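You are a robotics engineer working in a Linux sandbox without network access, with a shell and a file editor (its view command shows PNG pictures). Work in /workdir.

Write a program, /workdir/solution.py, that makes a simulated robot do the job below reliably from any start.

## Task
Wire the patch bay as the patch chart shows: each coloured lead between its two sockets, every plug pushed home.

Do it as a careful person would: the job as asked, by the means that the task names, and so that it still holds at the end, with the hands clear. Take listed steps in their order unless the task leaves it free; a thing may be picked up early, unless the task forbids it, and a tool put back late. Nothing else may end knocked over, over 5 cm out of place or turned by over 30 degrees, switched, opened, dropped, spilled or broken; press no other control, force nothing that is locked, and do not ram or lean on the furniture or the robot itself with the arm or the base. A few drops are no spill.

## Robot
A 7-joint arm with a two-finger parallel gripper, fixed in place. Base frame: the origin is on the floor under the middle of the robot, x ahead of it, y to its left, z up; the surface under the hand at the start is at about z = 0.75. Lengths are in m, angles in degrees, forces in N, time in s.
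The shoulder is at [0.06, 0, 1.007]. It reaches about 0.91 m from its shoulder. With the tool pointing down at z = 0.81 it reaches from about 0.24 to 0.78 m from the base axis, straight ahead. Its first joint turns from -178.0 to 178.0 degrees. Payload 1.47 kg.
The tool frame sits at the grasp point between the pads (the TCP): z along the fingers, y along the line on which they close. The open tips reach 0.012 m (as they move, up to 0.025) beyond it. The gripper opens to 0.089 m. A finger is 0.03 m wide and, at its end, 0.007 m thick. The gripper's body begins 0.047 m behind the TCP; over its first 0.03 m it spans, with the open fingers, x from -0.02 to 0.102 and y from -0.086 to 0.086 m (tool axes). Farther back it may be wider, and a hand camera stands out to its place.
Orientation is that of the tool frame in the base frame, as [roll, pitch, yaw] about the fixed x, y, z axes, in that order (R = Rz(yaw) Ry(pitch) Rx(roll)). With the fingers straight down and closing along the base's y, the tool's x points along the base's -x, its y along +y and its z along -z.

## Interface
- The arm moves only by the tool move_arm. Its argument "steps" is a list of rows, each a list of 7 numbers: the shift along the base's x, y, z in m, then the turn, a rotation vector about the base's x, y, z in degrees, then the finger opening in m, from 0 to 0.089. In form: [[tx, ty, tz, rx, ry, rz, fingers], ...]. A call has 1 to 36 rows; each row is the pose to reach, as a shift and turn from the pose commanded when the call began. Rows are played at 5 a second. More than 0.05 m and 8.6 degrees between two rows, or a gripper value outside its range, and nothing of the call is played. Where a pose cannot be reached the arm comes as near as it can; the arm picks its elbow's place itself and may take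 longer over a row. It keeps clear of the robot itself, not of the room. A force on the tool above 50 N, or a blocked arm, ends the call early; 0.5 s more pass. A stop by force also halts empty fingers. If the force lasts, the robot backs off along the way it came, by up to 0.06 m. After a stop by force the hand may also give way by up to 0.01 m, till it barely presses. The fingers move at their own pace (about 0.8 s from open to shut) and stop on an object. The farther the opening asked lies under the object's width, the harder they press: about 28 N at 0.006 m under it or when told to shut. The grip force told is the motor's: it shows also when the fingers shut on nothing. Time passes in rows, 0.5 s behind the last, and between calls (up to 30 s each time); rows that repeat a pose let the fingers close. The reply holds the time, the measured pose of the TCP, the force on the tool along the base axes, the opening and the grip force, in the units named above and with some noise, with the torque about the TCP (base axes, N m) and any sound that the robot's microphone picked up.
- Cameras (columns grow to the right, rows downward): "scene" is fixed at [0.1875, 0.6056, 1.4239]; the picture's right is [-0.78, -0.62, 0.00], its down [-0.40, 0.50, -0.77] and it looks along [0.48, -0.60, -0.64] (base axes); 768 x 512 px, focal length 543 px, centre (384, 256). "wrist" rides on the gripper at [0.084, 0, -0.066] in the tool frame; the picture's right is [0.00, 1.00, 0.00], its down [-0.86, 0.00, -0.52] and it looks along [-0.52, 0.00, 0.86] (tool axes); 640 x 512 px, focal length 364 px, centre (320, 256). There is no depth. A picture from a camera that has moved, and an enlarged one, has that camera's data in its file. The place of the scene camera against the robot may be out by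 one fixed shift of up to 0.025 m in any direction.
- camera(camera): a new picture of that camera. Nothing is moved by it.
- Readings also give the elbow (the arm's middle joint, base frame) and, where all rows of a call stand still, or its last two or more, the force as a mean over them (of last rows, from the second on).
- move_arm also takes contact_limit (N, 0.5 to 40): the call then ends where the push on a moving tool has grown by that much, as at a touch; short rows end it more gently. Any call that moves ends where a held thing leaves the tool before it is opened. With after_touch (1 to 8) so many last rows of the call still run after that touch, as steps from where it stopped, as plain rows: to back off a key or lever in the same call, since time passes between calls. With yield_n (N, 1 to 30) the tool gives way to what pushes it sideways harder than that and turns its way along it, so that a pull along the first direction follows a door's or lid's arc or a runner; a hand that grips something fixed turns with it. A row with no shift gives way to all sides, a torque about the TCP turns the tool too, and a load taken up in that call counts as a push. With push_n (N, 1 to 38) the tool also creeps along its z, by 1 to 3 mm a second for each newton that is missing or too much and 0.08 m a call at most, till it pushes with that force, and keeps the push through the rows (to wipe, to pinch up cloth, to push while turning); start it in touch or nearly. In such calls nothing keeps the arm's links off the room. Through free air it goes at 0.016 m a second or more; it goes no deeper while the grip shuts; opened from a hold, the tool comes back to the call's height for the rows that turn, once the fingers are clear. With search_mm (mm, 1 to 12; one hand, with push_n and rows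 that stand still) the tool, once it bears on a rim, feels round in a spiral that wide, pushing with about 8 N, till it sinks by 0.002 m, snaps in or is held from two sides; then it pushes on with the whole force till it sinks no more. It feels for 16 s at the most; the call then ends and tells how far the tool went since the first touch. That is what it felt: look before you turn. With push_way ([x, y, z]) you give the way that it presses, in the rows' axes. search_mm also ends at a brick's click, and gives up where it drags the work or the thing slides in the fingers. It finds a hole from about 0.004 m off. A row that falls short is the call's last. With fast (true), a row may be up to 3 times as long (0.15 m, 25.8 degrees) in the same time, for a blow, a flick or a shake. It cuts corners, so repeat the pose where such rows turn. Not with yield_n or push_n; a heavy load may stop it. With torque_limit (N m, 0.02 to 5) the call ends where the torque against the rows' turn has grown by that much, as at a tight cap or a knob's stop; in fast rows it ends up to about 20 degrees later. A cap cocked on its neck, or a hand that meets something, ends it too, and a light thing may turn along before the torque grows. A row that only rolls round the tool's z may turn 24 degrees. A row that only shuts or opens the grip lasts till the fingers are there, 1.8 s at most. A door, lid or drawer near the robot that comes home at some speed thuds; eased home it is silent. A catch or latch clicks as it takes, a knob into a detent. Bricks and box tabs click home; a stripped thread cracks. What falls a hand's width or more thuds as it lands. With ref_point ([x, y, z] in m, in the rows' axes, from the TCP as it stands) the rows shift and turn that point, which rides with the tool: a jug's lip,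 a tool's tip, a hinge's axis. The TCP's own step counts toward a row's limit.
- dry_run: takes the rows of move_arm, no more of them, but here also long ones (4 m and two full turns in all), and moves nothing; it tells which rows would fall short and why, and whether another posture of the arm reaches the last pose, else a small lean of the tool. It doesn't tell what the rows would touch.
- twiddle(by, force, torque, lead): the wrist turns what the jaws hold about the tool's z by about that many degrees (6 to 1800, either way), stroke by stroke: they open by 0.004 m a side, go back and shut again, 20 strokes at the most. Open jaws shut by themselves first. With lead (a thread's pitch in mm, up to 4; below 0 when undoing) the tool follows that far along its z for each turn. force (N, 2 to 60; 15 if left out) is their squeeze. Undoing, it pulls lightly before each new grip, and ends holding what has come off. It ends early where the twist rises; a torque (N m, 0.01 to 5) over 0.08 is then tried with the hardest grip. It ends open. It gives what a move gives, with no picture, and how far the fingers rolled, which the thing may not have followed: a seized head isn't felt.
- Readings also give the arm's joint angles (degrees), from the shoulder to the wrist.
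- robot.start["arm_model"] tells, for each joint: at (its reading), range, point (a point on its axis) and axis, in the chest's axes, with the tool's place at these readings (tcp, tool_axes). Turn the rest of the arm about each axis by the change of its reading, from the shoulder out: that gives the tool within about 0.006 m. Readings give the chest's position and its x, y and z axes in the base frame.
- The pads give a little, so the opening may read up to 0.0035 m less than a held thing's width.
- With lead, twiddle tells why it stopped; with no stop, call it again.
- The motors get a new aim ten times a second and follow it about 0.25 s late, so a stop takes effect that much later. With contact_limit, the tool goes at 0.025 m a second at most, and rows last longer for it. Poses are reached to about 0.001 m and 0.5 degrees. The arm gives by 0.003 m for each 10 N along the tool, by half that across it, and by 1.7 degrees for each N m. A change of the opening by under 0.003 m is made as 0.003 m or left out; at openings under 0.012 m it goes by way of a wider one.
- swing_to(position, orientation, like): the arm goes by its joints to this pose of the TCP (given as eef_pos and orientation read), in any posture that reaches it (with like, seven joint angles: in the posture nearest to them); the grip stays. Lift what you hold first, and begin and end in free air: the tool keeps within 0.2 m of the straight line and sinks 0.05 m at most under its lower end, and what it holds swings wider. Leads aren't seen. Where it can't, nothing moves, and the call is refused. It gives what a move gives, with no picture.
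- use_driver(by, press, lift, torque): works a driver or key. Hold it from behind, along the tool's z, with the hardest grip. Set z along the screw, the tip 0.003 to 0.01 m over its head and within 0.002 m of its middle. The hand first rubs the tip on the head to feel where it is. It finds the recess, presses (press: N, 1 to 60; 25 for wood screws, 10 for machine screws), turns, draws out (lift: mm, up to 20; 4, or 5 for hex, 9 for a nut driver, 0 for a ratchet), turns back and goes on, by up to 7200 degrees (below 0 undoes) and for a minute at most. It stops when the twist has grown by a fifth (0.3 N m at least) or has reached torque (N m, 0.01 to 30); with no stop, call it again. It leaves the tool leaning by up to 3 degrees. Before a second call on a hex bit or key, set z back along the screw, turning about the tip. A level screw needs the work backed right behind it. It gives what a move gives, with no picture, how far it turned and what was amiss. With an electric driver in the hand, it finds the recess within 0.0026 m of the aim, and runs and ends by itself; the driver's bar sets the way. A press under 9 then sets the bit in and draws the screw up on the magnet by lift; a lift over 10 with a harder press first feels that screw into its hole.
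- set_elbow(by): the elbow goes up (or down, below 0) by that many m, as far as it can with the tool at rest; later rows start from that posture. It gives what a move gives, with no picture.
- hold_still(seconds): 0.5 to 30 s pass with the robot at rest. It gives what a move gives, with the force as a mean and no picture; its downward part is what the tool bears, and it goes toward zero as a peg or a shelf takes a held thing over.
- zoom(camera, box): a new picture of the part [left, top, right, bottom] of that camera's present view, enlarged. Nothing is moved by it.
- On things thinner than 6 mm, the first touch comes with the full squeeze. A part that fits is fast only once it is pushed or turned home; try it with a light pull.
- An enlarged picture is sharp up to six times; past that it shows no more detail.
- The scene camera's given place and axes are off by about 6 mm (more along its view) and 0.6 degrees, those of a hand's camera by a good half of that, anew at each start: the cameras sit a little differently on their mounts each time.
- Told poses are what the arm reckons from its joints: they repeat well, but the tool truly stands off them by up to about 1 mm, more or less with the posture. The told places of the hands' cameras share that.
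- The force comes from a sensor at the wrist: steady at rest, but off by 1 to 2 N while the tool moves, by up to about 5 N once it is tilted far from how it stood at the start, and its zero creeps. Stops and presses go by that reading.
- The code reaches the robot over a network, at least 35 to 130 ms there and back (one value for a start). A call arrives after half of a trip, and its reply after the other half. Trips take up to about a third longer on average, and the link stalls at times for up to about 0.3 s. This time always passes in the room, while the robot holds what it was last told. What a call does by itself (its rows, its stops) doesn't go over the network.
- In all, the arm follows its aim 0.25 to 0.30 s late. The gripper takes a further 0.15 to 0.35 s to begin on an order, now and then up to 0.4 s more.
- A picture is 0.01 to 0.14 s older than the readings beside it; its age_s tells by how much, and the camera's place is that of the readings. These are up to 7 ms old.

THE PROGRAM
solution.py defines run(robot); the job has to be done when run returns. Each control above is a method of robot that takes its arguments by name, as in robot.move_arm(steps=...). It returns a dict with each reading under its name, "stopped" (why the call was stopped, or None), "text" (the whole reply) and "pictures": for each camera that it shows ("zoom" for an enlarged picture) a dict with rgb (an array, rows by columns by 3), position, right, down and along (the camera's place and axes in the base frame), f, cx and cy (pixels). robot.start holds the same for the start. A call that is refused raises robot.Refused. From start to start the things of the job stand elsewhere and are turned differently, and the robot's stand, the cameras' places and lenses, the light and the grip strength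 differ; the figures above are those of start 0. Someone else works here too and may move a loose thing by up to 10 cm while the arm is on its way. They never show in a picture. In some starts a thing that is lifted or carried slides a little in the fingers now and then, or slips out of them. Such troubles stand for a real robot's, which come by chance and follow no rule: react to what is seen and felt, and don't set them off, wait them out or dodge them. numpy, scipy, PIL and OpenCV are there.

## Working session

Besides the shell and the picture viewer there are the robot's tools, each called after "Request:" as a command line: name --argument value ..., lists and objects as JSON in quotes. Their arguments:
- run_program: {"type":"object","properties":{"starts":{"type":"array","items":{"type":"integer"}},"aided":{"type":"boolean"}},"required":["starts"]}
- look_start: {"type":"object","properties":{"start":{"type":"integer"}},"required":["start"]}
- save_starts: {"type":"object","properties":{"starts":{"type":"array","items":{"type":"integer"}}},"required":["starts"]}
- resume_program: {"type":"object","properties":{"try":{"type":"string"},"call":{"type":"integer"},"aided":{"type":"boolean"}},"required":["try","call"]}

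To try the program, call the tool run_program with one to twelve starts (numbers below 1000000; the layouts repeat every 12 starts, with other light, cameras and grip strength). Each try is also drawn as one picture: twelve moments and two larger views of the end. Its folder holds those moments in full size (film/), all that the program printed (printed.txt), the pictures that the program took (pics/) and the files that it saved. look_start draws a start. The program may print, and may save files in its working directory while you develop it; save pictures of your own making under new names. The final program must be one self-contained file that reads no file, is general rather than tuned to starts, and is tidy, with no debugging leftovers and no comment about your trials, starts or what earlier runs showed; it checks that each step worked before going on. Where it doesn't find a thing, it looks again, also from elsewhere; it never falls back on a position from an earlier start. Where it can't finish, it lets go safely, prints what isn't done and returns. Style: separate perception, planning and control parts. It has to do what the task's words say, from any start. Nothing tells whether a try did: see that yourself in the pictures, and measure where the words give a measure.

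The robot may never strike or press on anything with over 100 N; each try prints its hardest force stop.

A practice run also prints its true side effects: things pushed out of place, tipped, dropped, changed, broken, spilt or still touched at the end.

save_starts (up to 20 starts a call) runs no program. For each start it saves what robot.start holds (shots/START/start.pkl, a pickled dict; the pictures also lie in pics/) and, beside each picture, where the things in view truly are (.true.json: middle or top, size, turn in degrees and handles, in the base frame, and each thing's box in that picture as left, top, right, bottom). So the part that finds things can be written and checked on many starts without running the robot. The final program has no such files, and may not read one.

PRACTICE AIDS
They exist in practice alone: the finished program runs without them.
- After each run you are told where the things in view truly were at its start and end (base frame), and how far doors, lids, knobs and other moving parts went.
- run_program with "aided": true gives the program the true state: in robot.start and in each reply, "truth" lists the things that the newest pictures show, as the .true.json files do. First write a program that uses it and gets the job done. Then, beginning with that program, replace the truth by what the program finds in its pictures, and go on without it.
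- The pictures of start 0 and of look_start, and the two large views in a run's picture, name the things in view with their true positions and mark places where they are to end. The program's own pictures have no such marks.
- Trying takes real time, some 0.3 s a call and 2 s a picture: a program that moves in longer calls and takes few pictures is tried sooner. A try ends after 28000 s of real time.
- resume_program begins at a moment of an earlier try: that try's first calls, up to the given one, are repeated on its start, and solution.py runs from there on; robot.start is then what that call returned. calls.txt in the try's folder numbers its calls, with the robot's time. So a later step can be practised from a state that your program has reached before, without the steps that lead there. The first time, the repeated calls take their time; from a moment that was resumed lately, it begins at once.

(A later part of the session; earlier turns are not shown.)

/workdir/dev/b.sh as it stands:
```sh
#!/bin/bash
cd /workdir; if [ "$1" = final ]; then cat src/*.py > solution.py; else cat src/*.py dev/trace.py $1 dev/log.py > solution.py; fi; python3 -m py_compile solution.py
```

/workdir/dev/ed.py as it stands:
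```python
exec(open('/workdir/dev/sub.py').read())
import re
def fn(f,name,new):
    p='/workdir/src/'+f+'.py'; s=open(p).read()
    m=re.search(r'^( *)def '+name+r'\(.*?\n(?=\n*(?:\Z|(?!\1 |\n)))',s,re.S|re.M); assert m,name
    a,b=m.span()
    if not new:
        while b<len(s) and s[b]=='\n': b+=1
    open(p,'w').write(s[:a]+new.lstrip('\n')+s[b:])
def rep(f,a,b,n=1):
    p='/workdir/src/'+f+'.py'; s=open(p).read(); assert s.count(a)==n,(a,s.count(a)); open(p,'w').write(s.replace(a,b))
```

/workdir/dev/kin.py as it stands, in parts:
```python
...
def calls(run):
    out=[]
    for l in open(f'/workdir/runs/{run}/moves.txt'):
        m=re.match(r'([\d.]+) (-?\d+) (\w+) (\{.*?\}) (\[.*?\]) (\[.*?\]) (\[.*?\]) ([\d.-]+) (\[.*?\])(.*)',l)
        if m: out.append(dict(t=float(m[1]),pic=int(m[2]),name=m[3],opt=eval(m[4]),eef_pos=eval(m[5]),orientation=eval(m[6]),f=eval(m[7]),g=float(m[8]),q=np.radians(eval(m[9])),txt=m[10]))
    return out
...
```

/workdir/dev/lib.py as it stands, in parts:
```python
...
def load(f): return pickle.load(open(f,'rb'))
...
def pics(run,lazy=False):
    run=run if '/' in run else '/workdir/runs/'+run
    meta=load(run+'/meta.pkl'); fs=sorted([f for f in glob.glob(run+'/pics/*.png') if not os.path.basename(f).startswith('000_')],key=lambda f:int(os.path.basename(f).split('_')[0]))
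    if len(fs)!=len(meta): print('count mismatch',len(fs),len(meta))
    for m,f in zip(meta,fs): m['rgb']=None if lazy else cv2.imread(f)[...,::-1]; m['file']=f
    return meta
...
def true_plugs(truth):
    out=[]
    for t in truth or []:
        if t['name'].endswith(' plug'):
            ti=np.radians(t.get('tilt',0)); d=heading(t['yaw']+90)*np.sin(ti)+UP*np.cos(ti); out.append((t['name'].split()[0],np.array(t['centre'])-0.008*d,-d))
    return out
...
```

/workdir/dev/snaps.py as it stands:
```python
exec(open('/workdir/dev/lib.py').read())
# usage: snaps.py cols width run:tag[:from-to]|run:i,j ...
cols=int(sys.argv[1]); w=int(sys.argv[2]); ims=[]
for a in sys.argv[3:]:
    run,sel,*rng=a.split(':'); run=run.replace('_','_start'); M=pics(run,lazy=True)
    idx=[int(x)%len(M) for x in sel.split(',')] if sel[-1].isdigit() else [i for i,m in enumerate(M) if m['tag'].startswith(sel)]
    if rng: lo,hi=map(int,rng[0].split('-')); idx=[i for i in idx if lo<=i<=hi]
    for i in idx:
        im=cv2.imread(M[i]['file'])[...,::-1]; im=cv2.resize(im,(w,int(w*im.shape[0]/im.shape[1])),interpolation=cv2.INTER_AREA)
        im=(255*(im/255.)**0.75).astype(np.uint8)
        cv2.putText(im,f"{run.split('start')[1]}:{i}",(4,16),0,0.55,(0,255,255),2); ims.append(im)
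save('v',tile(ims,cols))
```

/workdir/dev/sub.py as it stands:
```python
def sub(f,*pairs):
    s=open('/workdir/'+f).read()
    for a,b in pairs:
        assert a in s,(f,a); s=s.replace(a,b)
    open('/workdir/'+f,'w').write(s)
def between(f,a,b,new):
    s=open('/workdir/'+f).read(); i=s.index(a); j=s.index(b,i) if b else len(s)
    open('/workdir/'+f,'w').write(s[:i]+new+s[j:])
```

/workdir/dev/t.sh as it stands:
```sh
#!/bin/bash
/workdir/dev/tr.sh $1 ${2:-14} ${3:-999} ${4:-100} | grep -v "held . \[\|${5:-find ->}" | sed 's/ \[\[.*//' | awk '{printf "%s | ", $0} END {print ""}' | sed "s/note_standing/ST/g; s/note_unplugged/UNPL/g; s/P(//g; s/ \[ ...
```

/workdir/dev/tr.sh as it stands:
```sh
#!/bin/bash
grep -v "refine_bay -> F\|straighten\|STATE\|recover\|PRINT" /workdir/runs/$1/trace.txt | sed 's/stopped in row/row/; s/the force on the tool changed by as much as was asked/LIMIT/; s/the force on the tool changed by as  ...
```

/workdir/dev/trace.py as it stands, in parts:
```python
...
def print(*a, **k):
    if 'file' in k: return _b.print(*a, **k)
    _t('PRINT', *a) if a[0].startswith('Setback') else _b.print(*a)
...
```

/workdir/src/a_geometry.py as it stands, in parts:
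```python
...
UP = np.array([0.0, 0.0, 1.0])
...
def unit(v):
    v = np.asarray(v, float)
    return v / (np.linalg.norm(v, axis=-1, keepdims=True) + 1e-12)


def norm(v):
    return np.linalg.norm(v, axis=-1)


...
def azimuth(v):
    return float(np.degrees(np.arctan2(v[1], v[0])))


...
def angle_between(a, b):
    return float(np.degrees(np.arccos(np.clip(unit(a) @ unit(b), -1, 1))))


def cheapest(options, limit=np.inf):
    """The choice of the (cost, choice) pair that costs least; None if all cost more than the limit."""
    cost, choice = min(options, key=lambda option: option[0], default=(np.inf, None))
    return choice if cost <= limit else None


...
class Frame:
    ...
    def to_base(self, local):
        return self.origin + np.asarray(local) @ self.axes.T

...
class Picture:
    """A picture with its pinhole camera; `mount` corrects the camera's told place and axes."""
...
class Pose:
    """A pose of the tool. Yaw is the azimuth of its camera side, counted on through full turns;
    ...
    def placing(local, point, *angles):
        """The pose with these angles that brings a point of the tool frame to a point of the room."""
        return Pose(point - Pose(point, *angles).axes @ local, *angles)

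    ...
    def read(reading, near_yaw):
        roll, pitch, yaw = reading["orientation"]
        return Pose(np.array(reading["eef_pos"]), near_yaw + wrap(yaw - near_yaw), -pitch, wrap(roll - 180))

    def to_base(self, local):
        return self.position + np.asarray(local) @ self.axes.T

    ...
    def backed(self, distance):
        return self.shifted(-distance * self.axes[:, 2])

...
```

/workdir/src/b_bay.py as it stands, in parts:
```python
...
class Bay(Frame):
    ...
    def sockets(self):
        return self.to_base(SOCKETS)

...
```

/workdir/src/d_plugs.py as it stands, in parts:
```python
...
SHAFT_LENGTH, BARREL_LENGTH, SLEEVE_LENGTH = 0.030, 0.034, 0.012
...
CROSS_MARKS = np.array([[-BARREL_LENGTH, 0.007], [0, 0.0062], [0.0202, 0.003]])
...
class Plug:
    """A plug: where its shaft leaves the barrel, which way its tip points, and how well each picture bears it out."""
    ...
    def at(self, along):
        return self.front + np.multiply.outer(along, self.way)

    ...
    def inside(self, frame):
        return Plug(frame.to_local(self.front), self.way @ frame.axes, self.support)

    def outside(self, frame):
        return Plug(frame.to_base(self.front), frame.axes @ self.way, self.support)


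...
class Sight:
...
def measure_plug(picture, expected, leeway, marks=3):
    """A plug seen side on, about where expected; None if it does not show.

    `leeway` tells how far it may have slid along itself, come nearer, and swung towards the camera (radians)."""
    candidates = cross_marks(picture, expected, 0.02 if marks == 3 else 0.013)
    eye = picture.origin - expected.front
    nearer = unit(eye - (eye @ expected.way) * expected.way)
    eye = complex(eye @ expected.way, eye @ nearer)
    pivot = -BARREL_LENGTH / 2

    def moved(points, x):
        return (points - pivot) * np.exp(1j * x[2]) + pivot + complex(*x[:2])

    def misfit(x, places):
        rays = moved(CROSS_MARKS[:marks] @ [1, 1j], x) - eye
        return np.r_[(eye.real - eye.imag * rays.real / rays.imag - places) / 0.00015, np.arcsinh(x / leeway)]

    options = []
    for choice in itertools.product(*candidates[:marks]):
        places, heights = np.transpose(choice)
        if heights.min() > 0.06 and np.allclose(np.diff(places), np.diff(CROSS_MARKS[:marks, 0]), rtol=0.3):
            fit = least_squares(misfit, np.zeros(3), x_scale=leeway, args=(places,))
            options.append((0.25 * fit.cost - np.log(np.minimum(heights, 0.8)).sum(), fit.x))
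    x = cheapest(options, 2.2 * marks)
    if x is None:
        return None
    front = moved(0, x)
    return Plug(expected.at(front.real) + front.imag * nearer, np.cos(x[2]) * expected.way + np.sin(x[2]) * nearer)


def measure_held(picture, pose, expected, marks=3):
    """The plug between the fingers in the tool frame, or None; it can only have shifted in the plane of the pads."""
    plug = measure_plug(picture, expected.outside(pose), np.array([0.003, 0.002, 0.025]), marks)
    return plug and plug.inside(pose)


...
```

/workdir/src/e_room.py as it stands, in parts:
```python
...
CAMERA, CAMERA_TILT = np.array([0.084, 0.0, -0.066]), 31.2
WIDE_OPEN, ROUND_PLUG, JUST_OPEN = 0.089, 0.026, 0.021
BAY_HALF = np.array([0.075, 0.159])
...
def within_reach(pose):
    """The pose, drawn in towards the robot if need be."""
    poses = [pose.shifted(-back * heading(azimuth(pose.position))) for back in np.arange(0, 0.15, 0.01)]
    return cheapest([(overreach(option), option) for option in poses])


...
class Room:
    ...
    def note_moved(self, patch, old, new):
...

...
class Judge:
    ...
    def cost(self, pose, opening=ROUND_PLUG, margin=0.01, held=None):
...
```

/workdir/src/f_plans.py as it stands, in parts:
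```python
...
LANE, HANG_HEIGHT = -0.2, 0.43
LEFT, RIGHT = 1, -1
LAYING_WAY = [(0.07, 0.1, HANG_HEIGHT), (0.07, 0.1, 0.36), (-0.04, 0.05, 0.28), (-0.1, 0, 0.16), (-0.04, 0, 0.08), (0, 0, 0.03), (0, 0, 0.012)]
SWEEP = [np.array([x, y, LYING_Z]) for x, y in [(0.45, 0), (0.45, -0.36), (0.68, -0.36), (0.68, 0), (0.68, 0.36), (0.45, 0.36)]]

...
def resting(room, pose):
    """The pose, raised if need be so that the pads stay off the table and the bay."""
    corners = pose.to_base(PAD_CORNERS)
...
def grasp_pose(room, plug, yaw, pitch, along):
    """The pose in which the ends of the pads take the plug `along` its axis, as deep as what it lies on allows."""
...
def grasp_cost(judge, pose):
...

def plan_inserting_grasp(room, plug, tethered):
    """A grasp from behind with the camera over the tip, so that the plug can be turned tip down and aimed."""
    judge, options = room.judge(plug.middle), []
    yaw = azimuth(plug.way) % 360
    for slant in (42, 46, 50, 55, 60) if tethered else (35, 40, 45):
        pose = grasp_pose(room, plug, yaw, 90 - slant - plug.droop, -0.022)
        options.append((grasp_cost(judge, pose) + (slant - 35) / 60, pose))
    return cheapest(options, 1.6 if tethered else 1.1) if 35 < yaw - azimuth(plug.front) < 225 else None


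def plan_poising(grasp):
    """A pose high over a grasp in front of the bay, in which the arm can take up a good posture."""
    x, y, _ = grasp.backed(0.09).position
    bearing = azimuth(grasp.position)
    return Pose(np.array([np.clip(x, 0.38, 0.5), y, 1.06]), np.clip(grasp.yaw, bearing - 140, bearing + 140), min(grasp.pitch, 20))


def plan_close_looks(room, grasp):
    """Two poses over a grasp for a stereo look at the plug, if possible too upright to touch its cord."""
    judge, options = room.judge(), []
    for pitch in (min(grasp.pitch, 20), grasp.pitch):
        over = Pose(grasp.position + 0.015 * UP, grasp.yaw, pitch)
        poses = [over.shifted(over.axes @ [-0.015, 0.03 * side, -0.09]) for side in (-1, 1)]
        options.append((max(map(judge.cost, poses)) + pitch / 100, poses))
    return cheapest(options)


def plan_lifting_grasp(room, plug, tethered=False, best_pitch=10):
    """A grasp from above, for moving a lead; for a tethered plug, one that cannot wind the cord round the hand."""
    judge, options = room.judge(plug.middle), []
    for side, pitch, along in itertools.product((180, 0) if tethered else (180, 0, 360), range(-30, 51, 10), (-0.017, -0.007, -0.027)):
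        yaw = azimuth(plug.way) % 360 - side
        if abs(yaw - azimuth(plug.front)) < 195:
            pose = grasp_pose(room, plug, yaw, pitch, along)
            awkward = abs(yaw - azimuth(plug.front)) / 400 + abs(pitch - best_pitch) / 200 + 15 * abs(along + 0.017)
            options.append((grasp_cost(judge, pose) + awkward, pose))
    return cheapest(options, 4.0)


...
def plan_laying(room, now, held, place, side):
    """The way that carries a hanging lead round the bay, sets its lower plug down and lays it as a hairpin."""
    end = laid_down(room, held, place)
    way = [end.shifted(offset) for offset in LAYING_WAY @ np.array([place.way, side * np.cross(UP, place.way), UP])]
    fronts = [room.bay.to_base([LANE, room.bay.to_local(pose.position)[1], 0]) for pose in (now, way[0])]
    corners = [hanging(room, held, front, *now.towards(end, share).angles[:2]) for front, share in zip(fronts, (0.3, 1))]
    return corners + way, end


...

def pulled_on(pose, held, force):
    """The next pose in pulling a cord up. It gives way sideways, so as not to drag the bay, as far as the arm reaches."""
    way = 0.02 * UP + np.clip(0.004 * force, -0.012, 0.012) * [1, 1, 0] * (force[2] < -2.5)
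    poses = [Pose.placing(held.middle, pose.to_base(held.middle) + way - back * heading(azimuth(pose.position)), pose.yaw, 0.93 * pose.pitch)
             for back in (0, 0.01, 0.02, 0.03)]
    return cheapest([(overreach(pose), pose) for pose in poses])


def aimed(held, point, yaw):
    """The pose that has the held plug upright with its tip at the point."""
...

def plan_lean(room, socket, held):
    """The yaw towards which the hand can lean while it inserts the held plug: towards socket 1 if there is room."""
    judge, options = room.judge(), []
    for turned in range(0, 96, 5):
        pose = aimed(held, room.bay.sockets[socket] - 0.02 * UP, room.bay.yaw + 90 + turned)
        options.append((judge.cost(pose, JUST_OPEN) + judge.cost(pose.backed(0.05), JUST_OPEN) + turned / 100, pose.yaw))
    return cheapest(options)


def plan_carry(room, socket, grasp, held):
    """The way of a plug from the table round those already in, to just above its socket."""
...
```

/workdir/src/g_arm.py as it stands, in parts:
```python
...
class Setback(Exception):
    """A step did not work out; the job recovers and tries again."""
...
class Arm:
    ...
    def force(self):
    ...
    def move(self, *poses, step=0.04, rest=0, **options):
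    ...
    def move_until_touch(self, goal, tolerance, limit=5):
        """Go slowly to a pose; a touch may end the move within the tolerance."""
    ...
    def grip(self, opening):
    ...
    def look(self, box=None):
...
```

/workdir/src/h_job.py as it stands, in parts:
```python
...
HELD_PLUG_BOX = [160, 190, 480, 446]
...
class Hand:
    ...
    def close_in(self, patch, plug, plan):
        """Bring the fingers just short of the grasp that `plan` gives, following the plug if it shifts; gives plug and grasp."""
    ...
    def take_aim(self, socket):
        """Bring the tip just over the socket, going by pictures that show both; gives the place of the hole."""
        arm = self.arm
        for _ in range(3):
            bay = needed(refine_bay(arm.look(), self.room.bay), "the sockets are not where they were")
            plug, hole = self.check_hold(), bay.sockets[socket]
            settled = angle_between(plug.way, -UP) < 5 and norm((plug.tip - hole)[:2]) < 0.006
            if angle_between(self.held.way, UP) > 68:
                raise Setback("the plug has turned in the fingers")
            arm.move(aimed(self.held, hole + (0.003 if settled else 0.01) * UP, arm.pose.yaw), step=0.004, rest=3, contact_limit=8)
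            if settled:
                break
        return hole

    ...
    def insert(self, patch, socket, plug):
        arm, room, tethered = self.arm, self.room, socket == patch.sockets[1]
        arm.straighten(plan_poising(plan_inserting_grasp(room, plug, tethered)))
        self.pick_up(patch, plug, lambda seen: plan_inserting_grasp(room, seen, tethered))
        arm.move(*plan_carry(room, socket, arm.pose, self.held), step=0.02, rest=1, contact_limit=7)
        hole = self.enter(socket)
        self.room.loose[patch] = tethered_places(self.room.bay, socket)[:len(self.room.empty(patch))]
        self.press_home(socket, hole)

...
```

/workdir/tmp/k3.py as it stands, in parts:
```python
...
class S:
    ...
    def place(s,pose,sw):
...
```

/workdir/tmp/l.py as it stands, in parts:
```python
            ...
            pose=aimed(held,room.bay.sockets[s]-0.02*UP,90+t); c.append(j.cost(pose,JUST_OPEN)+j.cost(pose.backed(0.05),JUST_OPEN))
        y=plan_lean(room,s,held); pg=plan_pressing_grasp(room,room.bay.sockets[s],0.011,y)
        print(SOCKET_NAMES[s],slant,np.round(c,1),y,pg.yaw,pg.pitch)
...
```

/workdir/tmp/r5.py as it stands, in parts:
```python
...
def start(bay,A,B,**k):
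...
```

```bash
cd /workdir && cat dev/kin.py | head -50; python3 -c "
import pickle
s=pickle.load(open('shots/0/start.pkl','rb')); print([j['range'] for j in s['arm_model']['joints']] if 'joints' in s['arm_model'] else s['arm_model'])" | cut -c1-900
```

```text
exec(open('/workdir/dev/lib.py').read())
import re
AM=load(sorted(glob.glob('/workdir/shots/*/start.pkl'))[0])['arm_model']
AT=np.radians(AM['at']); PT=np.array(AM['point']); AX=unit(np.array(AM['axis'])); RNG=np.radians(AM['range']); CH=np.array([0,0,1.007])
def rod(a,t):
    K=np.array([[0,-a[2],a[1]],[a[2],0,-a[0]],[-a[1],a[0],0]]); return np.eye(3)+np.sin(t)*K+(1-np.cos(t))*K@K
def fk(q):
    R=np.eye(3); t=np.zeros(3); P=[];A=[]
    for k in range(7):
        P.append(R@PT[k]+t); A.append(R@AX[k]); r=rod(AX[k],q[k]-AT[k]); t=t+R@(PT[k]-r@PT[k]); R=R@r
    p=R@np.array(AM['tcp'])+t; P=np.array(P);A=np.array(A)
    return p+CH,R@np.array(AM['tool_axes']).T,np.vstack([np.cross(A,p-P).T,A.T]),P+CH
def calls(run):
    out=[]
    for l in open(f'/workdir/runs/{run}/moves.txt'):
        m=re.match(r'([\d.]+) (-?\d+) (\w+) (\{.*?\}) (\[.*?\]) (\[.*?\]) (\[.*?\]) ([\d.-]+) (\[.*?\])(.*)',l)
        if m: out.append(dict(t=float(m[1]),pic=int(m[2]),name=m[3],opt=eval(m[4]),eef_pos=eval(m[5]),orientation=eval(m[6]),f=eval(m[7]),g=float(m[8]),q=np.radians(eval(m[9])),txt=m[10]))
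    return out
def swivel(q):
    P=fk(q)[3]; s,e,w=P[0],P[3],P[4]; u=unit(w-s); up=unit(UP-u*u[2]); v=e-s
    return np.degrees(np.arctan2(v@np.cross(up,u),v@up))
{'at': [76.29, -46.84, -43.2, 120.79, -30.25, 96.11, -140.07], 'range': [[-175.0, 175.0], [-116.0, 118.0], [-175.0, 175.0], [-3.0, 181.0], [-175.0, 175.0], [-95.0, 178.0], [-175.0, 175.0]], 'point': [[0.06, 0.0, 0.0], [0.06, 0.0, 0.0], [0.0093, -0.2076, 0.2004], [0.0505, -0.1907, 0.2283], [0.3308, -0.0061, 0.3315], [0.3308, -0.0061, 0.3315], [0.3891, 0.0426, 0.2345]], 'axis': [[0.0, 0.0, 1.0], [-0.9715, 0.2371, 0.0], [-0.1729, -0.7087, 0.684], [-0.5971, 0.6277, 0.4994], [0.7614, 0.6395, 0.1066], [-0.643, 0.7659, -0.0018], [0.0012, -0.0013, -1.0]], 'slides': [False, False, False, False, False, False, False], 'tcp': [0.3893, 0.0424, 0.0847], 'tool_axes': [[-1.0, -0.0014, -0.0012], [-0.0014, 1.0, -0.0013], [0.0012, -0.0013, -1.0]]}
```

```bash
cd /workdir && cat > tmp/k.py <<'EOF'
exec(open('/workdir/dev/kin.py').read())
rows=[]
for d in sorted(glob.glob('/workdir/runs/0*_start*')):
    r=os.path.basename(d)
    try: C=calls(r)
    except Exception as e: continue
    for c in C:
        o=c['orientation']
        if 30<o[1]<60 and c['eef_pos'][2]<0.9 and ('search_mm' in c['opt'] or 'out of reach' in c['txt']):
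            rel=(o[2]-azimuth(c['eef_pos']))%360
            if 150<rel<230: rows.append((round(rel),r,np.round(c['eef_pos'][:2],2),round(o[1]),np.degrees(c['q']).round(0),'OUT' if 'out of reach' in c['txt'] else ''))
rows.sort(key=lambda r:r[0]); print(len(rows))
last=None
for r in rows:
    if (r[0]//4,r[5])!=last: print(*r); last=(r[0]//4,r[5])
EOF
python3 tmp/k.py
```

```text
44
150 017_start24 [0.59 0.08] 35 [ 51.  16. -43. 133. -56.  10. -92.] 
151 023_start48 [ 0.34 -0.04] 40 [ 52. -86. -50. 181. -90.  87. -87.] OUT
153 019_start47 [0.61 0.11] 51 [ -11.   18.   29.  129. -112.   35.  -48.] 
157 017_start24 [0.59 0.01] 33 [  17.   10.  -18.  134.  -61.   12. -100.] 
161 019_start37 [0.51 0.05] 41 [  96.  -38.  -88.  149. -112.   46.  -74.] 
163 019_start43 [ 0.34 -0.01] 35 [  53.  -94.  -55.  181.  -88.   83. -107.] OUT
163 019_start47 [ 0.6 -0. ] 52 [-146.  -17.  147.  129. -142.   15.  -18.] 
164 019_start43 [ 0.5 -0. ] 36 [  83.  -38.  -85.  150. -105.   39.  -84.] 
168 017_start24 [ 0.57 -0.1 ] 38 [ -90.   37.   78.  136. -108.   33.  -89.] 
171 019_start37 [ 0.35 -0.01] 35 [  41.  -84.  -60.  181.  -90.   64. -118.] OUT
173 019_start47 [ 0.6  -0.11] 52 [ -23.   15.   10.  128. -158.   15.  -20.] 
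175 019_start37 [ 0.36 -0.04] 36 [  31.  -84.  -62.  181.  -90.   58. -128.] OUT
175 025_start60 [ 0.56 -0.17] 50 [ -97.   40.   75.  138. -138.   33.  -72.] 
177 019_start37 [ 0.52 -0.09] 36 [  76.  -46.  -93.  145. -108.   35. -102.] 
180 017_start24 [ 0.56 -0.17] 46 [  80.  -44. -105.  135. -129.   27.  -88.] 
190 019_start37 [ 0.52 -0.16] 47 [  64.  -71.  -97.  145. -129.   37. -118.] 
193 025_start65 [ 0.5  -0.17] 46 [-120.   71.   82.  147. -126.   36. -123.] 
```

```bash
cd /workdir && cat > tmp/e.py <<'EOF'
exec(open('/workdir/dev/ed.py').read())
fn('f_plans','plan_lean','''
def plan_lean(room, socket, held):
    """The yaw towards which the hand can lean while it inserts the held plug: towards socket 1 if there is room."""
    judge, options = room.judge(), []
    for turned in range(0, 96, 5):
        pose = aimed(held, room.bay.sockets[socket] - 0.02 * UP, room.bay.yaw + 90 + turned)
        hidden = judge.plugs.query(pose.to_base(np.linspace(CAMERA, held.front, 12)))[0].min() < 0.015
        options.append((judge.cost(pose, JUST_OPEN) + judge.cost(pose.backed(0.05), JUST_OPEN) + 3 * hidden + turned / 60, pose.yaw))
    return cheapest(options)
''')
fn('f_plans','plan_inserting_grasp','''
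def plan_inserting_grasp(room, plug, tethered):
    """A grasp from behind with the camera over the tip, so that the plug can be turned tip down and aimed."""
    judge, options = room.judge(plug.middle), []
    yaw = azimuth(plug.way) % 360
    for slant in (41, 44, 47) if tethered else (35, 40, 45):
        pose = grasp_pose(room, plug, yaw, 90 - slant - plug.droop, REAR_GRIP)
        options.append((grasp_cost(judge, pose) + (slant - 35) / 60, pose))
    return cheapest(options, 1.0) if 35 < yaw - azimuth(plug.front) < 225 else None


def plan_straddling(room, plug):
    """An upright pose with the fingers either side of the plug, from which they can lean back into the inserting grasp."""
    grasp = plan_inserting_grasp(room, plug, tethered=True)
    return grasp and grasp_pose(room, plug, grasp.yaw, min(grasp.pitch, 8), -0.004)
''')
rep('f_plans','LEFT, RIGHT = 1, -1\n','LEFT, RIGHT = 1, -1\nREAR_GRIP = -0.022\n')
rep('f_plans','for pitch in (min(grasp.pitch, 20), grasp.pitch):','for k, pitch in enumerate((np.clip(grasp.pitch, 5, 20), grasp.pitch)):')
rep('f_plans','+ pitch / 100, poses))','+ 0.3 * k, poses))')
rep('f_plans','''"""Two poses over a grasp for a stereo look at the plug, if possible too upright to touch its cord."""''','''"""Two poses over a grasp for a stereo look at the plug, upright if there is room for that."""''')
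rep('f_plans','''            options.append((grasp_cost(judge, pose) + awkward, pose))''','''            end_on = (unit(plug.middle - pose.backed(0.1).to_base(CAMERA)) @ plug.way) ** 4
            options.append((grasp_cost(judge, pose) + awkward + 2 * end_on, pose))''')
rep('f_plans','''    way = [end.shifted(offset) for offset in LAYING_WAY @ np.array([place.way, side * np.cross(UP, place.way), UP])]''','''    offsets = LAYING_WAY @ np.array([place.way, side * np.cross(UP, place.way), UP])
    way = [within_reach(end.shifted(offset)) for offset in offsets]''')
fn('f_plans','pulled_on','''
def pulled_on(pose, held, force):
    """The next pose in pulling a cord up. It gives way sideways, so as not to drag the bay, as far as the arm reaches."""
    way = 0.02 * UP + np.clip(0.004 * force, -0.012, 0.012) * [1, 1, 0] * (force[2] < -2.5)
    return within_reach(Pose.placing(held.middle, pose.to_base(held.middle) + way, pose.yaw, 0.93 * pose.pitch))
''')
rep('d_plugs','''    pivot = -BARREL_LENGTH / 2
''','''    pivot, points = -BARREL_LENGTH / 2, CROSS_MARKS[:marks] @ [1, 1j]
    if eye.real > 0:
        points[1] = -0.005j  # Seen from ahead, the barrel's outline is the far side of its rim.
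''')
rep('d_plugs','''    def moved(points, x):
        return (points - pivot)''','''    def moved(point, x):
        return (point - pivot)''')
rep('d_plugs','moved(CROSS_MARKS[:marks] @ [1, 1j], x)','moved(points, x)')
fn('h_job','pick_up','''
    def take(self, patch, plug, grasp):
        arm = self.arm
        arm.move_until_touch(grasp, 0.007)
        arm.grip(0)
        if not arm.holds_barrel:
            raise Setback("the fingers missed the barrel")
        self.room.note_moved(patch, plug, None)
        held = plug.inside(arm.measured)
        self.patch, self.held, self.came_from = patch, Plug(held.front * [1, 0, 1], unit(held.way * [1, 0, 1])), plug

    def pick_up(self, patch, plug, plan):
        self.take(patch, *self.close_in(patch, plug, plan))

    def pick_up_tethered(self, patch, plug):
        """Enclose the plug from above and only then lean back, lest the hand push it away by its arching cord."""
        arm, room = self.arm, self.room
        plug, upright = self.close_in(patch, plug, lambda seen: plan_straddling(room, seen))
        grasp = plan_inserting_grasp(room, plug, tethered=True)
        arm.move_until_touch(upright.shifted(0.002 * UP), 0.005)
        arm.grip(LOOSE)
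        arm.move(grasp.shifted(0.002 * UP), step=0.003, rest=2, contact_limit=6)
        between = measure_held(arm.look(HELD_PLUG_BOX), arm.measured, plug.inside(arm.measured))
        shifted = between.outside(arm.measured) if between else plug
        room.note_moved(patch, plug, shifted)
        self.take(patch, shifted, resting(room, grasp.shifted(shifted.at(REAR_GRIP) - plug.at(REAR_GRIP))))
''')
rep('e_room','WIDE_OPEN, ROUND_PLUG, JUST_OPEN = 0.089, 0.026, 0.021','WIDE_OPEN, ROUND_PLUG, JUST_OPEN, LOOSE = 0.089, 0.026, 0.021, 0.018')
rep('h_job','''        self.pick_up(patch, plug, lambda seen: plan_inserting_grasp(room, seen, tethered))
''','''        if tethered:
            self.pick_up_tethered(patch, plug)
        else:
            self.pick_up(patch, plug, lambda seen: plan_inserting_grasp(room, seen, tethered))
''')
rep('h_job','angle_between(self.held.way, UP) > 68','angle_between(self.held.way, UP) > 60')
EOF
python3 tmp/e.py; python3 tmp/l.py | cut -c1-100 | grep "^[FEHC]"; cat > tmp/m.py <<'EOF'
exec(open('/workdir/dev/lib.py').read())
for run,idx in [('025_start64',[132,56]),('025_start66',[118,95]),('025_start70',[90]),('025_start67',[73,89])]:
    M=pics(run,lazy=True)
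    for i in idx:
        m=M[i]; m['rgb']=cv2.imread(m['file'])[...,::-1]; P=Picture(m,m['mount']); pose=Pose.read(m,90) if 'orientation' in m else None
        if pose is None: print(m.keys()); raise SystemExit
        e=Plug(*m['expected']); r=measure_held(P,pose,e); print(run,i,angle_between(e.way,UP),angle_between(r.way,UP),(r.middle-e.middle)*1000)
EOF
python3 tmp/m.py; cat dev/st.py; grep -A3 STATE runs/025_start67/trace.txt | grep -B3 "insert yellow 10" | head -5
```

```text
F 40 [0. 0. 0. 0. 0. 0. 0. 0. 0. 0. 0. 0. 0.] 90.0 90.0 -35.0
F 50 [0.5 0.5 0.5 0.  0.  0.  0.  0.  0.  0.  0.  0.  0. ] 90.0 90.0 -35.0
E 40 [0.  0.  0.  0.  0.1 0.1 0.1 0.1 0.1 0.3 0.5 0.8 2. ] 90.0 90.0 -35.0
E 50 [0.5 0.5 0.5 0.  0.1 0.1 0.1 0.1 0.1 0.3 0.5 0.7 1.3] 90.0 90.0 -35.0
H 40 [3.2 4.8 4.7 3.4 3.  2.8 1.2 0.2 0.  0.  0.  0.  0. ] 160.0 190.0 -35.0
H 50 [4.8 5.9 5.7 3.7 2.9 2.4 0.6 0.1 0.  0.  0.  0.  0. ] 155.0 185.0 -35.0
C 40 [1.8 3.8 5.  6.  4.2 3.1 2.  0.8 0.5 0.3 0.1 0.2 1.2] 185.0 185.0 -35.0
C 50 [1.3 3.7 5.  6.1 4.  2.4 1.3 0.7 0.5 0.3 0.1 0.1 0.6] 185.0 185.0 -35.0
025_start64 132 60.00278617324248 58.95511819516624 [-0.0751  0.0109 -1.1513]
025_start64 56 41.972343629461335 47.15375569501077 [-2.0272 -0.0284  1.15  ]
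025_start66 118 60.40522156723678 59.27010203455678 [-0.6683 -0.0069 -1.2308]
025_start66 95 50.183796172878594 53.69747180457032 [-1.8465  0.0034  0.1547]
025_start70 90 49.96234310758636 45.53670306578767 [ 1.6276 -0.0495 -0.7037]
025_start67 73 54.99727848523895 44.91908199824427 [-0.1692 -0.0148 -1.2489]
025_start67 89 35.12828648107179 31.891724037414658 [ 1.8528 -0.0393 -1.536 ]
import sys,base64
# usage: st.py 020_48:123 ... > extra.py
print('STATES =',[base64.b64encode(open('/workdir/runs/%s/state%s.pkl'%tuple(a.replace('_','_start').split(':')),'rb').read()).decode() for a in sys.argv[1:]])
#138 STATE 480
#139    refine_bay -> F([0.5495 0.0485 0.8046] -1.9)
#139    find -> [P([0.3937 0.1965 0.7604] az126 dr-4 [1.03])]
#139 insert yellow 10 P([0.3937 0.1965 0.7604] az126 dr-4 [1.03])
--
```

```bash
cd /workdir && cat > tmp/m.py <<'EOF'
exec(open('/workdir/dev/lib.py').read())
D=[]
for run in sorted(glob.glob('/workdir/runs/02[45]_start*')):
    M=pics(run,lazy=True)
    for i,m in enumerate(M):
        if m['tag']=='held' and m['marks']==3:
            pose=Pose.read(m,90); e=Plug(*m['expected']); T=[(c,d) for n,c,d in true_plugs(m['truth']) if norm(c-pose.to_base(e.middle))<0.012]
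            if not T: continue
            m['rgb']=cv2.imread(m['file'])[...,::-1]; t=Plug(T[0][0]+0.017*T[0][1],T[0][1]).inside(pose)
            D.append((run[-11:],i,Picture(m,m['mount']),pose,e,t))
print(len(D))
sl=lambda p:np.degrees(np.arctan2(p.way[0],p.way[2]))
def lat(p,t): return (p.tip-t.tip)@np.cross([0,1,0],t.way)*1000
src=open('/workdir/src/d_plugs.py').read()
S=np.array([sl(d[5]) for d in D])
def rep(name,R):
    L=np.array([lat(r,d[5]) if r else np.nan for r,d in zip(R,D)]); A=np.array([sl(r)-sl(d[5]) if r else np.nan for r,d in zip(R,D)])
    print(name,' || '.join(f'n{k.sum()} lat {np.nanmean(L[k]):.1f}±{np.nanstd(L[k]):.1f} max {np.nanmax(abs(L[k])):.1f} ang {np.nanmean(A[k]):.1f}±{np.nanstd(A[k]):.1f} max {np.nanmax(abs(A[k])):.1f}' for k in (S<38,(S>=38)&(S<49),S>=49)),np.isnan(L).sum())
ok=[k for k,d in enumerate(D) if not (d[0].endswith('64') and 133<d[1]<150)]; D=[D[k] for k in ok]; S=S[ok]
rep('expected',[d[4] for d in D])
for sig,lee in [(0.00015,'0.003, 0.002, 0.025'),(0.00025,'0.003, 0.002, 0.025'),(0.00025,'0.003, 0.001, 0.015'),(0.00035,'0.003, 0.001, 0.015')]:
    exec(src.replace('/ 0.00015',f'/ {sig}').replace('0.003, 0.002, 0.025',lee))
    rep(f'{sig} {lee}',[measure_held(d[2],d[3],Plug(d[4].front,d[4].way)) for d in D])
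EOF
python3 tmp/m.py
```

```text
0/workdir/tmp/m.py:18: RuntimeWarning: Mean of empty slice
  print(name,' || '.join(f'n{k.sum()} lat {np.nanmean(L[k]):.1f}±{np.nanstd(L[k]):.1f} max {np.nanmax(abs(L[k])):.1f} ang {np.nanmean(A[k]):.1f}±{np.nanstd(A[k]):.1f} max {np.nanmax(abs(A[k])):.1f}' for k in (S<38,(S>=38)&(S<49),S>=49)),np.isnan(L).sum())
numpy/lib/_nanfunctions_impl.py:2015: RuntimeWarning: Degrees of freedom <= 0 for slice.
  var = nanvar(a, axis=axis, dtype=dtype, out=out, ddof=ddof,
Traceback (most recent call last):
  File "/workdir/tmp/m.py", line 20, in <module>
    rep('expected',[d[4] for d in D])
    ~~~^^^^^^^^^^^^^^^^^^^^^^^^^^^^^^
  File "/workdir/tmp/m.py", line 18, in rep
    print(name,' || '.join(f'n{k.sum()} lat {np.nanmean(L[k]):.1f}±{np.nanstd(L[k]):.1f} max {np.nanmax(abs(L[k])):.1f} ang {np.nanmean(A[k]):.1f}±{np.nanstd(A[k]):.1f} max {np.nanmax(abs(A[k])):.1f}' for k in (S<38,(S>=38)&(S<49),S>=49)),np.isnan(L).sum())
               ~~~~~~~~~~~^^^^^^^^^^^^^^^^^^^^^^^^^^^^^^^^^^^^^^^^^^^^^^^^^^^^^^^^^^^^^^^^^^^^^^^^^^^^^^^^^^^^^^^^^^^^^^^^^^^^^^^^^^^^^^^^^^^^^^^^^^^^^^^^^^^^^^^^^^^^^^^^^^^^^^^^^^^^^^^^^^^^^^^^^^^^^^^^^^^^^^^^^^^^^^^^^^^^^^^^^^^^^^^^^^^^
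  File "/workdir/tmp/m.py", line 18, in <genexpr>
    print(name,' || '.join(f'n{k.sum()} lat {np.nanmean(L[k]):.1f}±{np.nanstd(L[k]):.1f} max {np.nanmax(abs(L[k])):.1f} ang {np.nanmean(A[k]):.1f}±{np.nanstd(A[k]):.1f} max {np.nanmax(abs(A[k])):.1f}' for k in (S<38,(S>=38)&(S<49),S>=49)),np.isnan(L).sum())
                                                                                              ~~~~~~~~~^^^^^^^^^^^
ValueError: zero-size array to reduction operation fmax which has no identity
```

```bash
cd /workdir && cat dev/log.py; cat > tmp/q.py <<'EOF'
exec(open('/workdir/dev/lib.py').read())
M=pics('025_start64',lazy=True)
for i in (54,55,56,57):
    m=M[i]; print(i,m['tag'],m['eef_pos'],[(t['name'],t['centre'],t.get('tilt'),t.get('yaw')) for t in m['truth'] or []][:6])
EOF
python3 tmp/q.py
```

```text
# ---- dev logging ----
import pickle as _pk
class _Spy:
    def __init__(s, robot):
        s._r = robot; s.start = robot.start; s.Refused = robot.Refused; s.meta = []; s.n = 0; s.tag = ''; s.extra = {}; s.last = robot.start; s.truth = None
        s.log = open('moves.txt', 'w')
    def __getattr__(s, name):
        f = getattr(s._r, name)
        def call(**kw):
            try: r = f(**kw)
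            except s.Refused as e: _t('REFUSED', name, str(e)[:90]); raise
            finally: s.n += 1
            if r.get('eef_pos') is not None: s.last = r
            if r.get('pictures'):
                pc = {k: v for k, v in list(r['pictures'].values())[0].items() if k != 'rgb'}
                pc.update({k: s.last.get(k) for k in ('eef_pos', 'orientation', 'grip_width', 'time_s')}, truth=r.get('truth'), tag=s.tag, **s.extra)
                s.meta.append(pc); _pk.dump(s.meta, open('meta.pkl', 'wb')); s.truth = r.get('truth')
            opts = {k: (len(v) if k == 'steps' else np.round(v, 3).tolist() if not isinstance(v, str) else v) for k, v in kw.items()}
            odd = [l for l in r['text'].split('\n') if l and not l.startswith(('time_s', 'eef_pos', 'orient', 'contact_f', 'moment', 'grip_w', 'grasp_f', 'joint', 'elbow', 'chest'))]
            print(r.get('time_s'), len(s.meta) - 1, name, opts, *(r.get(k) for k in ('eef_pos', 'orientation', 'contact_force', 'grip_width', 'joint angles')), odd or '', file=s.log, flush=True)
            return r
        return call
_run = run
def run(robot):
    global SPY
    SPY = _Spy(robot); _run(SPY)
54  [0.4418, -0.0839, 0.8129] [('green patch lead', [0.528, 0.325, 0.753], None, None), ('green plug', [0.419, 0.271, 0.757], 90, -53.0), ('green plug', [0.447, 0.234, 0.757], 90, -53.0), ('white patch lead', [0.516, -0.143, 0.849], None, None), ('white plug', [0.607, -0.108, 0.813], 0, 176.0), ('white plug', [0.417, -0.059, 0.758], 82, -134.0)]
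55  [0.5473, -0.0457, 0.8779] [('green patch lead', [0.528, 0.325, 0.753], None, None), ('green plug', [0.419, 0.271, 0.757], 90, -53.0), ('green plug', [0.447, 0.234, 0.757], 90, -53.0), ('white patch lead', [0.575, -0.133, 0.938], None, None), ('white plug', [0.608, -0.108, 0.813], 0, 176.0), ('white plug', [0.545, -0.067, 0.857], 8, -170.0)]
56 held [0.5473, -0.0457, 0.8779] [('green patch lead', [0.528, 0.325, 0.753], None, None), ('green plug', [0.419, 0.271, 0.757], 90, -53.0), ('green plug', [0.447, 0.234, 0.757], 90, -53.0), ('white patch lead', [0.575, -0.133, 0.938], None, None), ('white plug', [0.608, -0.108, 0.813], 0, 176.0), ('white plug', [0.545, -0.067, 0.857], 8, -170.0)]
57  [0.5475, -0.0422, 0.8722] [('green patch lead', [0.528, 0.325, 0.753], None, None), ('green plug', [0.419, 0.271, 0.757], 90, -53.0), ('green plug', [0.447, 0.234, 0.757], 90, -53.0), ('white patch lead', [0.574, -0.126, 0.939], None, None), ('white plug', [0.608, -0.108, 0.813], 0, 176.0), ('white plug', [0.545, -0.065, 0.853], 3, -170.0)]
```

```bash
cd /workdir && sed -i 's/norm(c-pose.to_base(e.middle))/norm(c-pose.to_base(e.front))/; s/T\[0\]\[0\]+0.017\*T\[0\]\[1\]/T[0][0]/' tmp/m.py && python3 tmp/m.py 2>&1 | cut -c1-250
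```

```text
107
expected n35 lat -1.3±1.2 max 3.3 ang -1.0±1.1 max 3.4 || n48 lat -1.8±1.4 max 4.7 ang -2.4±2.0 max 6.3 || n17 lat -1.5±1.2 max 3.5 ang -1.7±1.7 max 7.8 0
0.00015 0.003, 0.002, 0.025 n35 lat -0.4±1.9 max 6.9 ang -1.5±1.6 max 5.9 || n48 lat -1.5±1.7 max 4.6 ang -2.1±1.4 max 5.9 || n17 lat -2.9±2.9 max 9.1 ang -3.4±3.0 max 12.6 0
0.00025 0.003, 0.002, 0.025 n35 lat -0.5±1.8 max 6.7 ang -1.1±1.4 max 5.3 || n48 lat -1.5±1.6 max 4.4 ang -2.2±1.5 max 4.6 || n17 lat -2.3±2.1 max 8.0 ang -2.4±2.1 max 9.7 0
0.00025 0.003, 0.001, 0.015 n35 lat -0.6±1.7 max 6.5 ang -0.9±1.3 max 5.2 || n48 lat -1.5±1.5 max 4.1 ang -2.2±1.6 max 5.3 || n17 lat -1.9±1.5 max 4.4 ang -1.9±1.5 max 6.9 0
0.00035 0.003, 0.001, 0.015 n35 lat -0.8±1.6 max 6.1 ang -0.9±1.2 max 4.3 || n48 lat -1.5±1.4 max 4.1 ang -2.3±1.8 max 5.5 || n17 lat -1.8±1.3 max 4.1 ang -1.8±1.6 max 7.4 0
```

```bash
cd /workdir && sed -i 's#/ 0.00015,#/ 0.00025,#; s#0.003, 0.002, 0.025#0.003, 0.001, 0.015#' src/d_plugs.py && grep -A3 STATE runs/025_start63/trace.txt | grep -B3 "insert blue 13" | grep STATE; grep -A3 STATE runs/025_start68/trace.txt | grep -B3 "insert purple 15" | grep STATE; (python3 dev/st.py 025_67:480; echo "MOST_TIME=1800; MOST_SETBACKS=2") > dev/x2.py; dev/b.sh dev/x2.py
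```

```text
#38 STATE 145
#55 STATE 213
#77 STATE 299
#73 STATE 249
#91 STATE 321
```

Request:
resume_program --try "025_start67" --call 480 --aided true

```text
start 67: the program ran to its end; ended at 1813 s after 294 calls; force stops 0; side effects: none; picture: runs/026_start67/film.png
truly, at the start (base frame, m): green patch lead middle [0.524, 0.421, 0.753]; green plug middle [0.408, 0.4, 0.757], turned -77.0 degrees; green plug middle [0.418, 0.356, 0.757], turned -77.0 degrees; white patch lead middle [0.69, 0.379, 0.753]; white plug middle [0.57, 0.404, 0.757], turned -91.0 degrees; white plug middle [0.569, 0.358, 0.757], turned -91.0 degrees; red patch lead middle [0.592, 0.278, 0.753]; red plug middle [0.47, 0.29, 0.757], turned -85.0 degrees; red plug middle [0.474, 0.244, 0.757], turned -85.0 degrees; blue patch lead middle [0.749, -0.177, 0.753]; blue plug middle [0.649, -0.155, 0.757], turned -94.0 degrees; blue plug middle [0.646, -0.201, 0.757], turned -94.0 degrees; yellow patch lead middle [0.601, -0.242, 0.753]; yellow plug middle [0.479, -0.242, 0.757], turned -78.0 degrees; yellow plug middle [0.488, -0.287, 0.757], turned -78.0 degrees; purple patch lead middle [0.703, -0.385, 0.753]
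truly, at the end (base frame, m): green patch lead middle [0.533, 0.051, 0.89]; green plug middle [0.584, 0.066, 0.813], turned -177.0 degrees; green plug middle [0.52, 0.139, 0.813], turned -131.0 degrees; white patch lead middle [0.542, -0.046, 0.887]; white plug middle [0.582, -0.006, 0.813], turned -171.0 degrees; white plug middle [0.517, 0.031, 0.813], turned -115.0 degrees; red patch lead middle [0.345, 0.163, 0.756]; red plug middle [0.393, 0.273, 0.757], turned -153.0 degrees; red plug middle [0.256, 0.272, 0.757], turned -160.0 degrees; blue patch lead middle [0.534, -0.077, 0.867]; blue plug middle [0.581, -0.042, 0.813], turned -177.0 degrees; blue plug middle [0.516, -0.005, 0.813], turned -172.0 degrees; yellow patch lead middle [0.562, 0.098, 0.926]; yellow plug middle [0.586, 0.138, 0.813], turned -175.0 degrees; yellow plug middle [0.519, 0.103, 0.813], turned -32.0 degrees; purple patch lead middle [0.555, -0.039, 0.925]
cut short
10 home 0 setbacks
```

```bash
cd /workdir && dev/t.sh 026_start67 0 999 170; python3 dev/snaps.py 4 480 026_67:4,5,6,7 026_67:snap && echo ok
```

```text
#3 put_down | #9 put_down | #14 put_down | #16 insert yellow 10 [0.370 0.206 0.758] az131 dr-0 | #23 ST 10 yellow 0.011 | #24 HEIGHT 10 0.0 0.813 | #26 move_lead red [0.461 0.288 0.757] az-175 dr-0 | #31 insert red 0 [0.387 0.289 0.756] az97 dr9 | #37 ST 0 red 0.011 | #38 HEIGHT 0 -0.0 0.813 | #43 put_down | #48 put_down | #53 put_down | #58 put_down | #63 put_down | #68 put_down | #70 unplug 0 | #70 UNPL 0 | #72 move_lead red [0.390 0.246 0.759] az135 dr-2 | #76 END 10 home 0 setbacks 1813.2 | 
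ok
```

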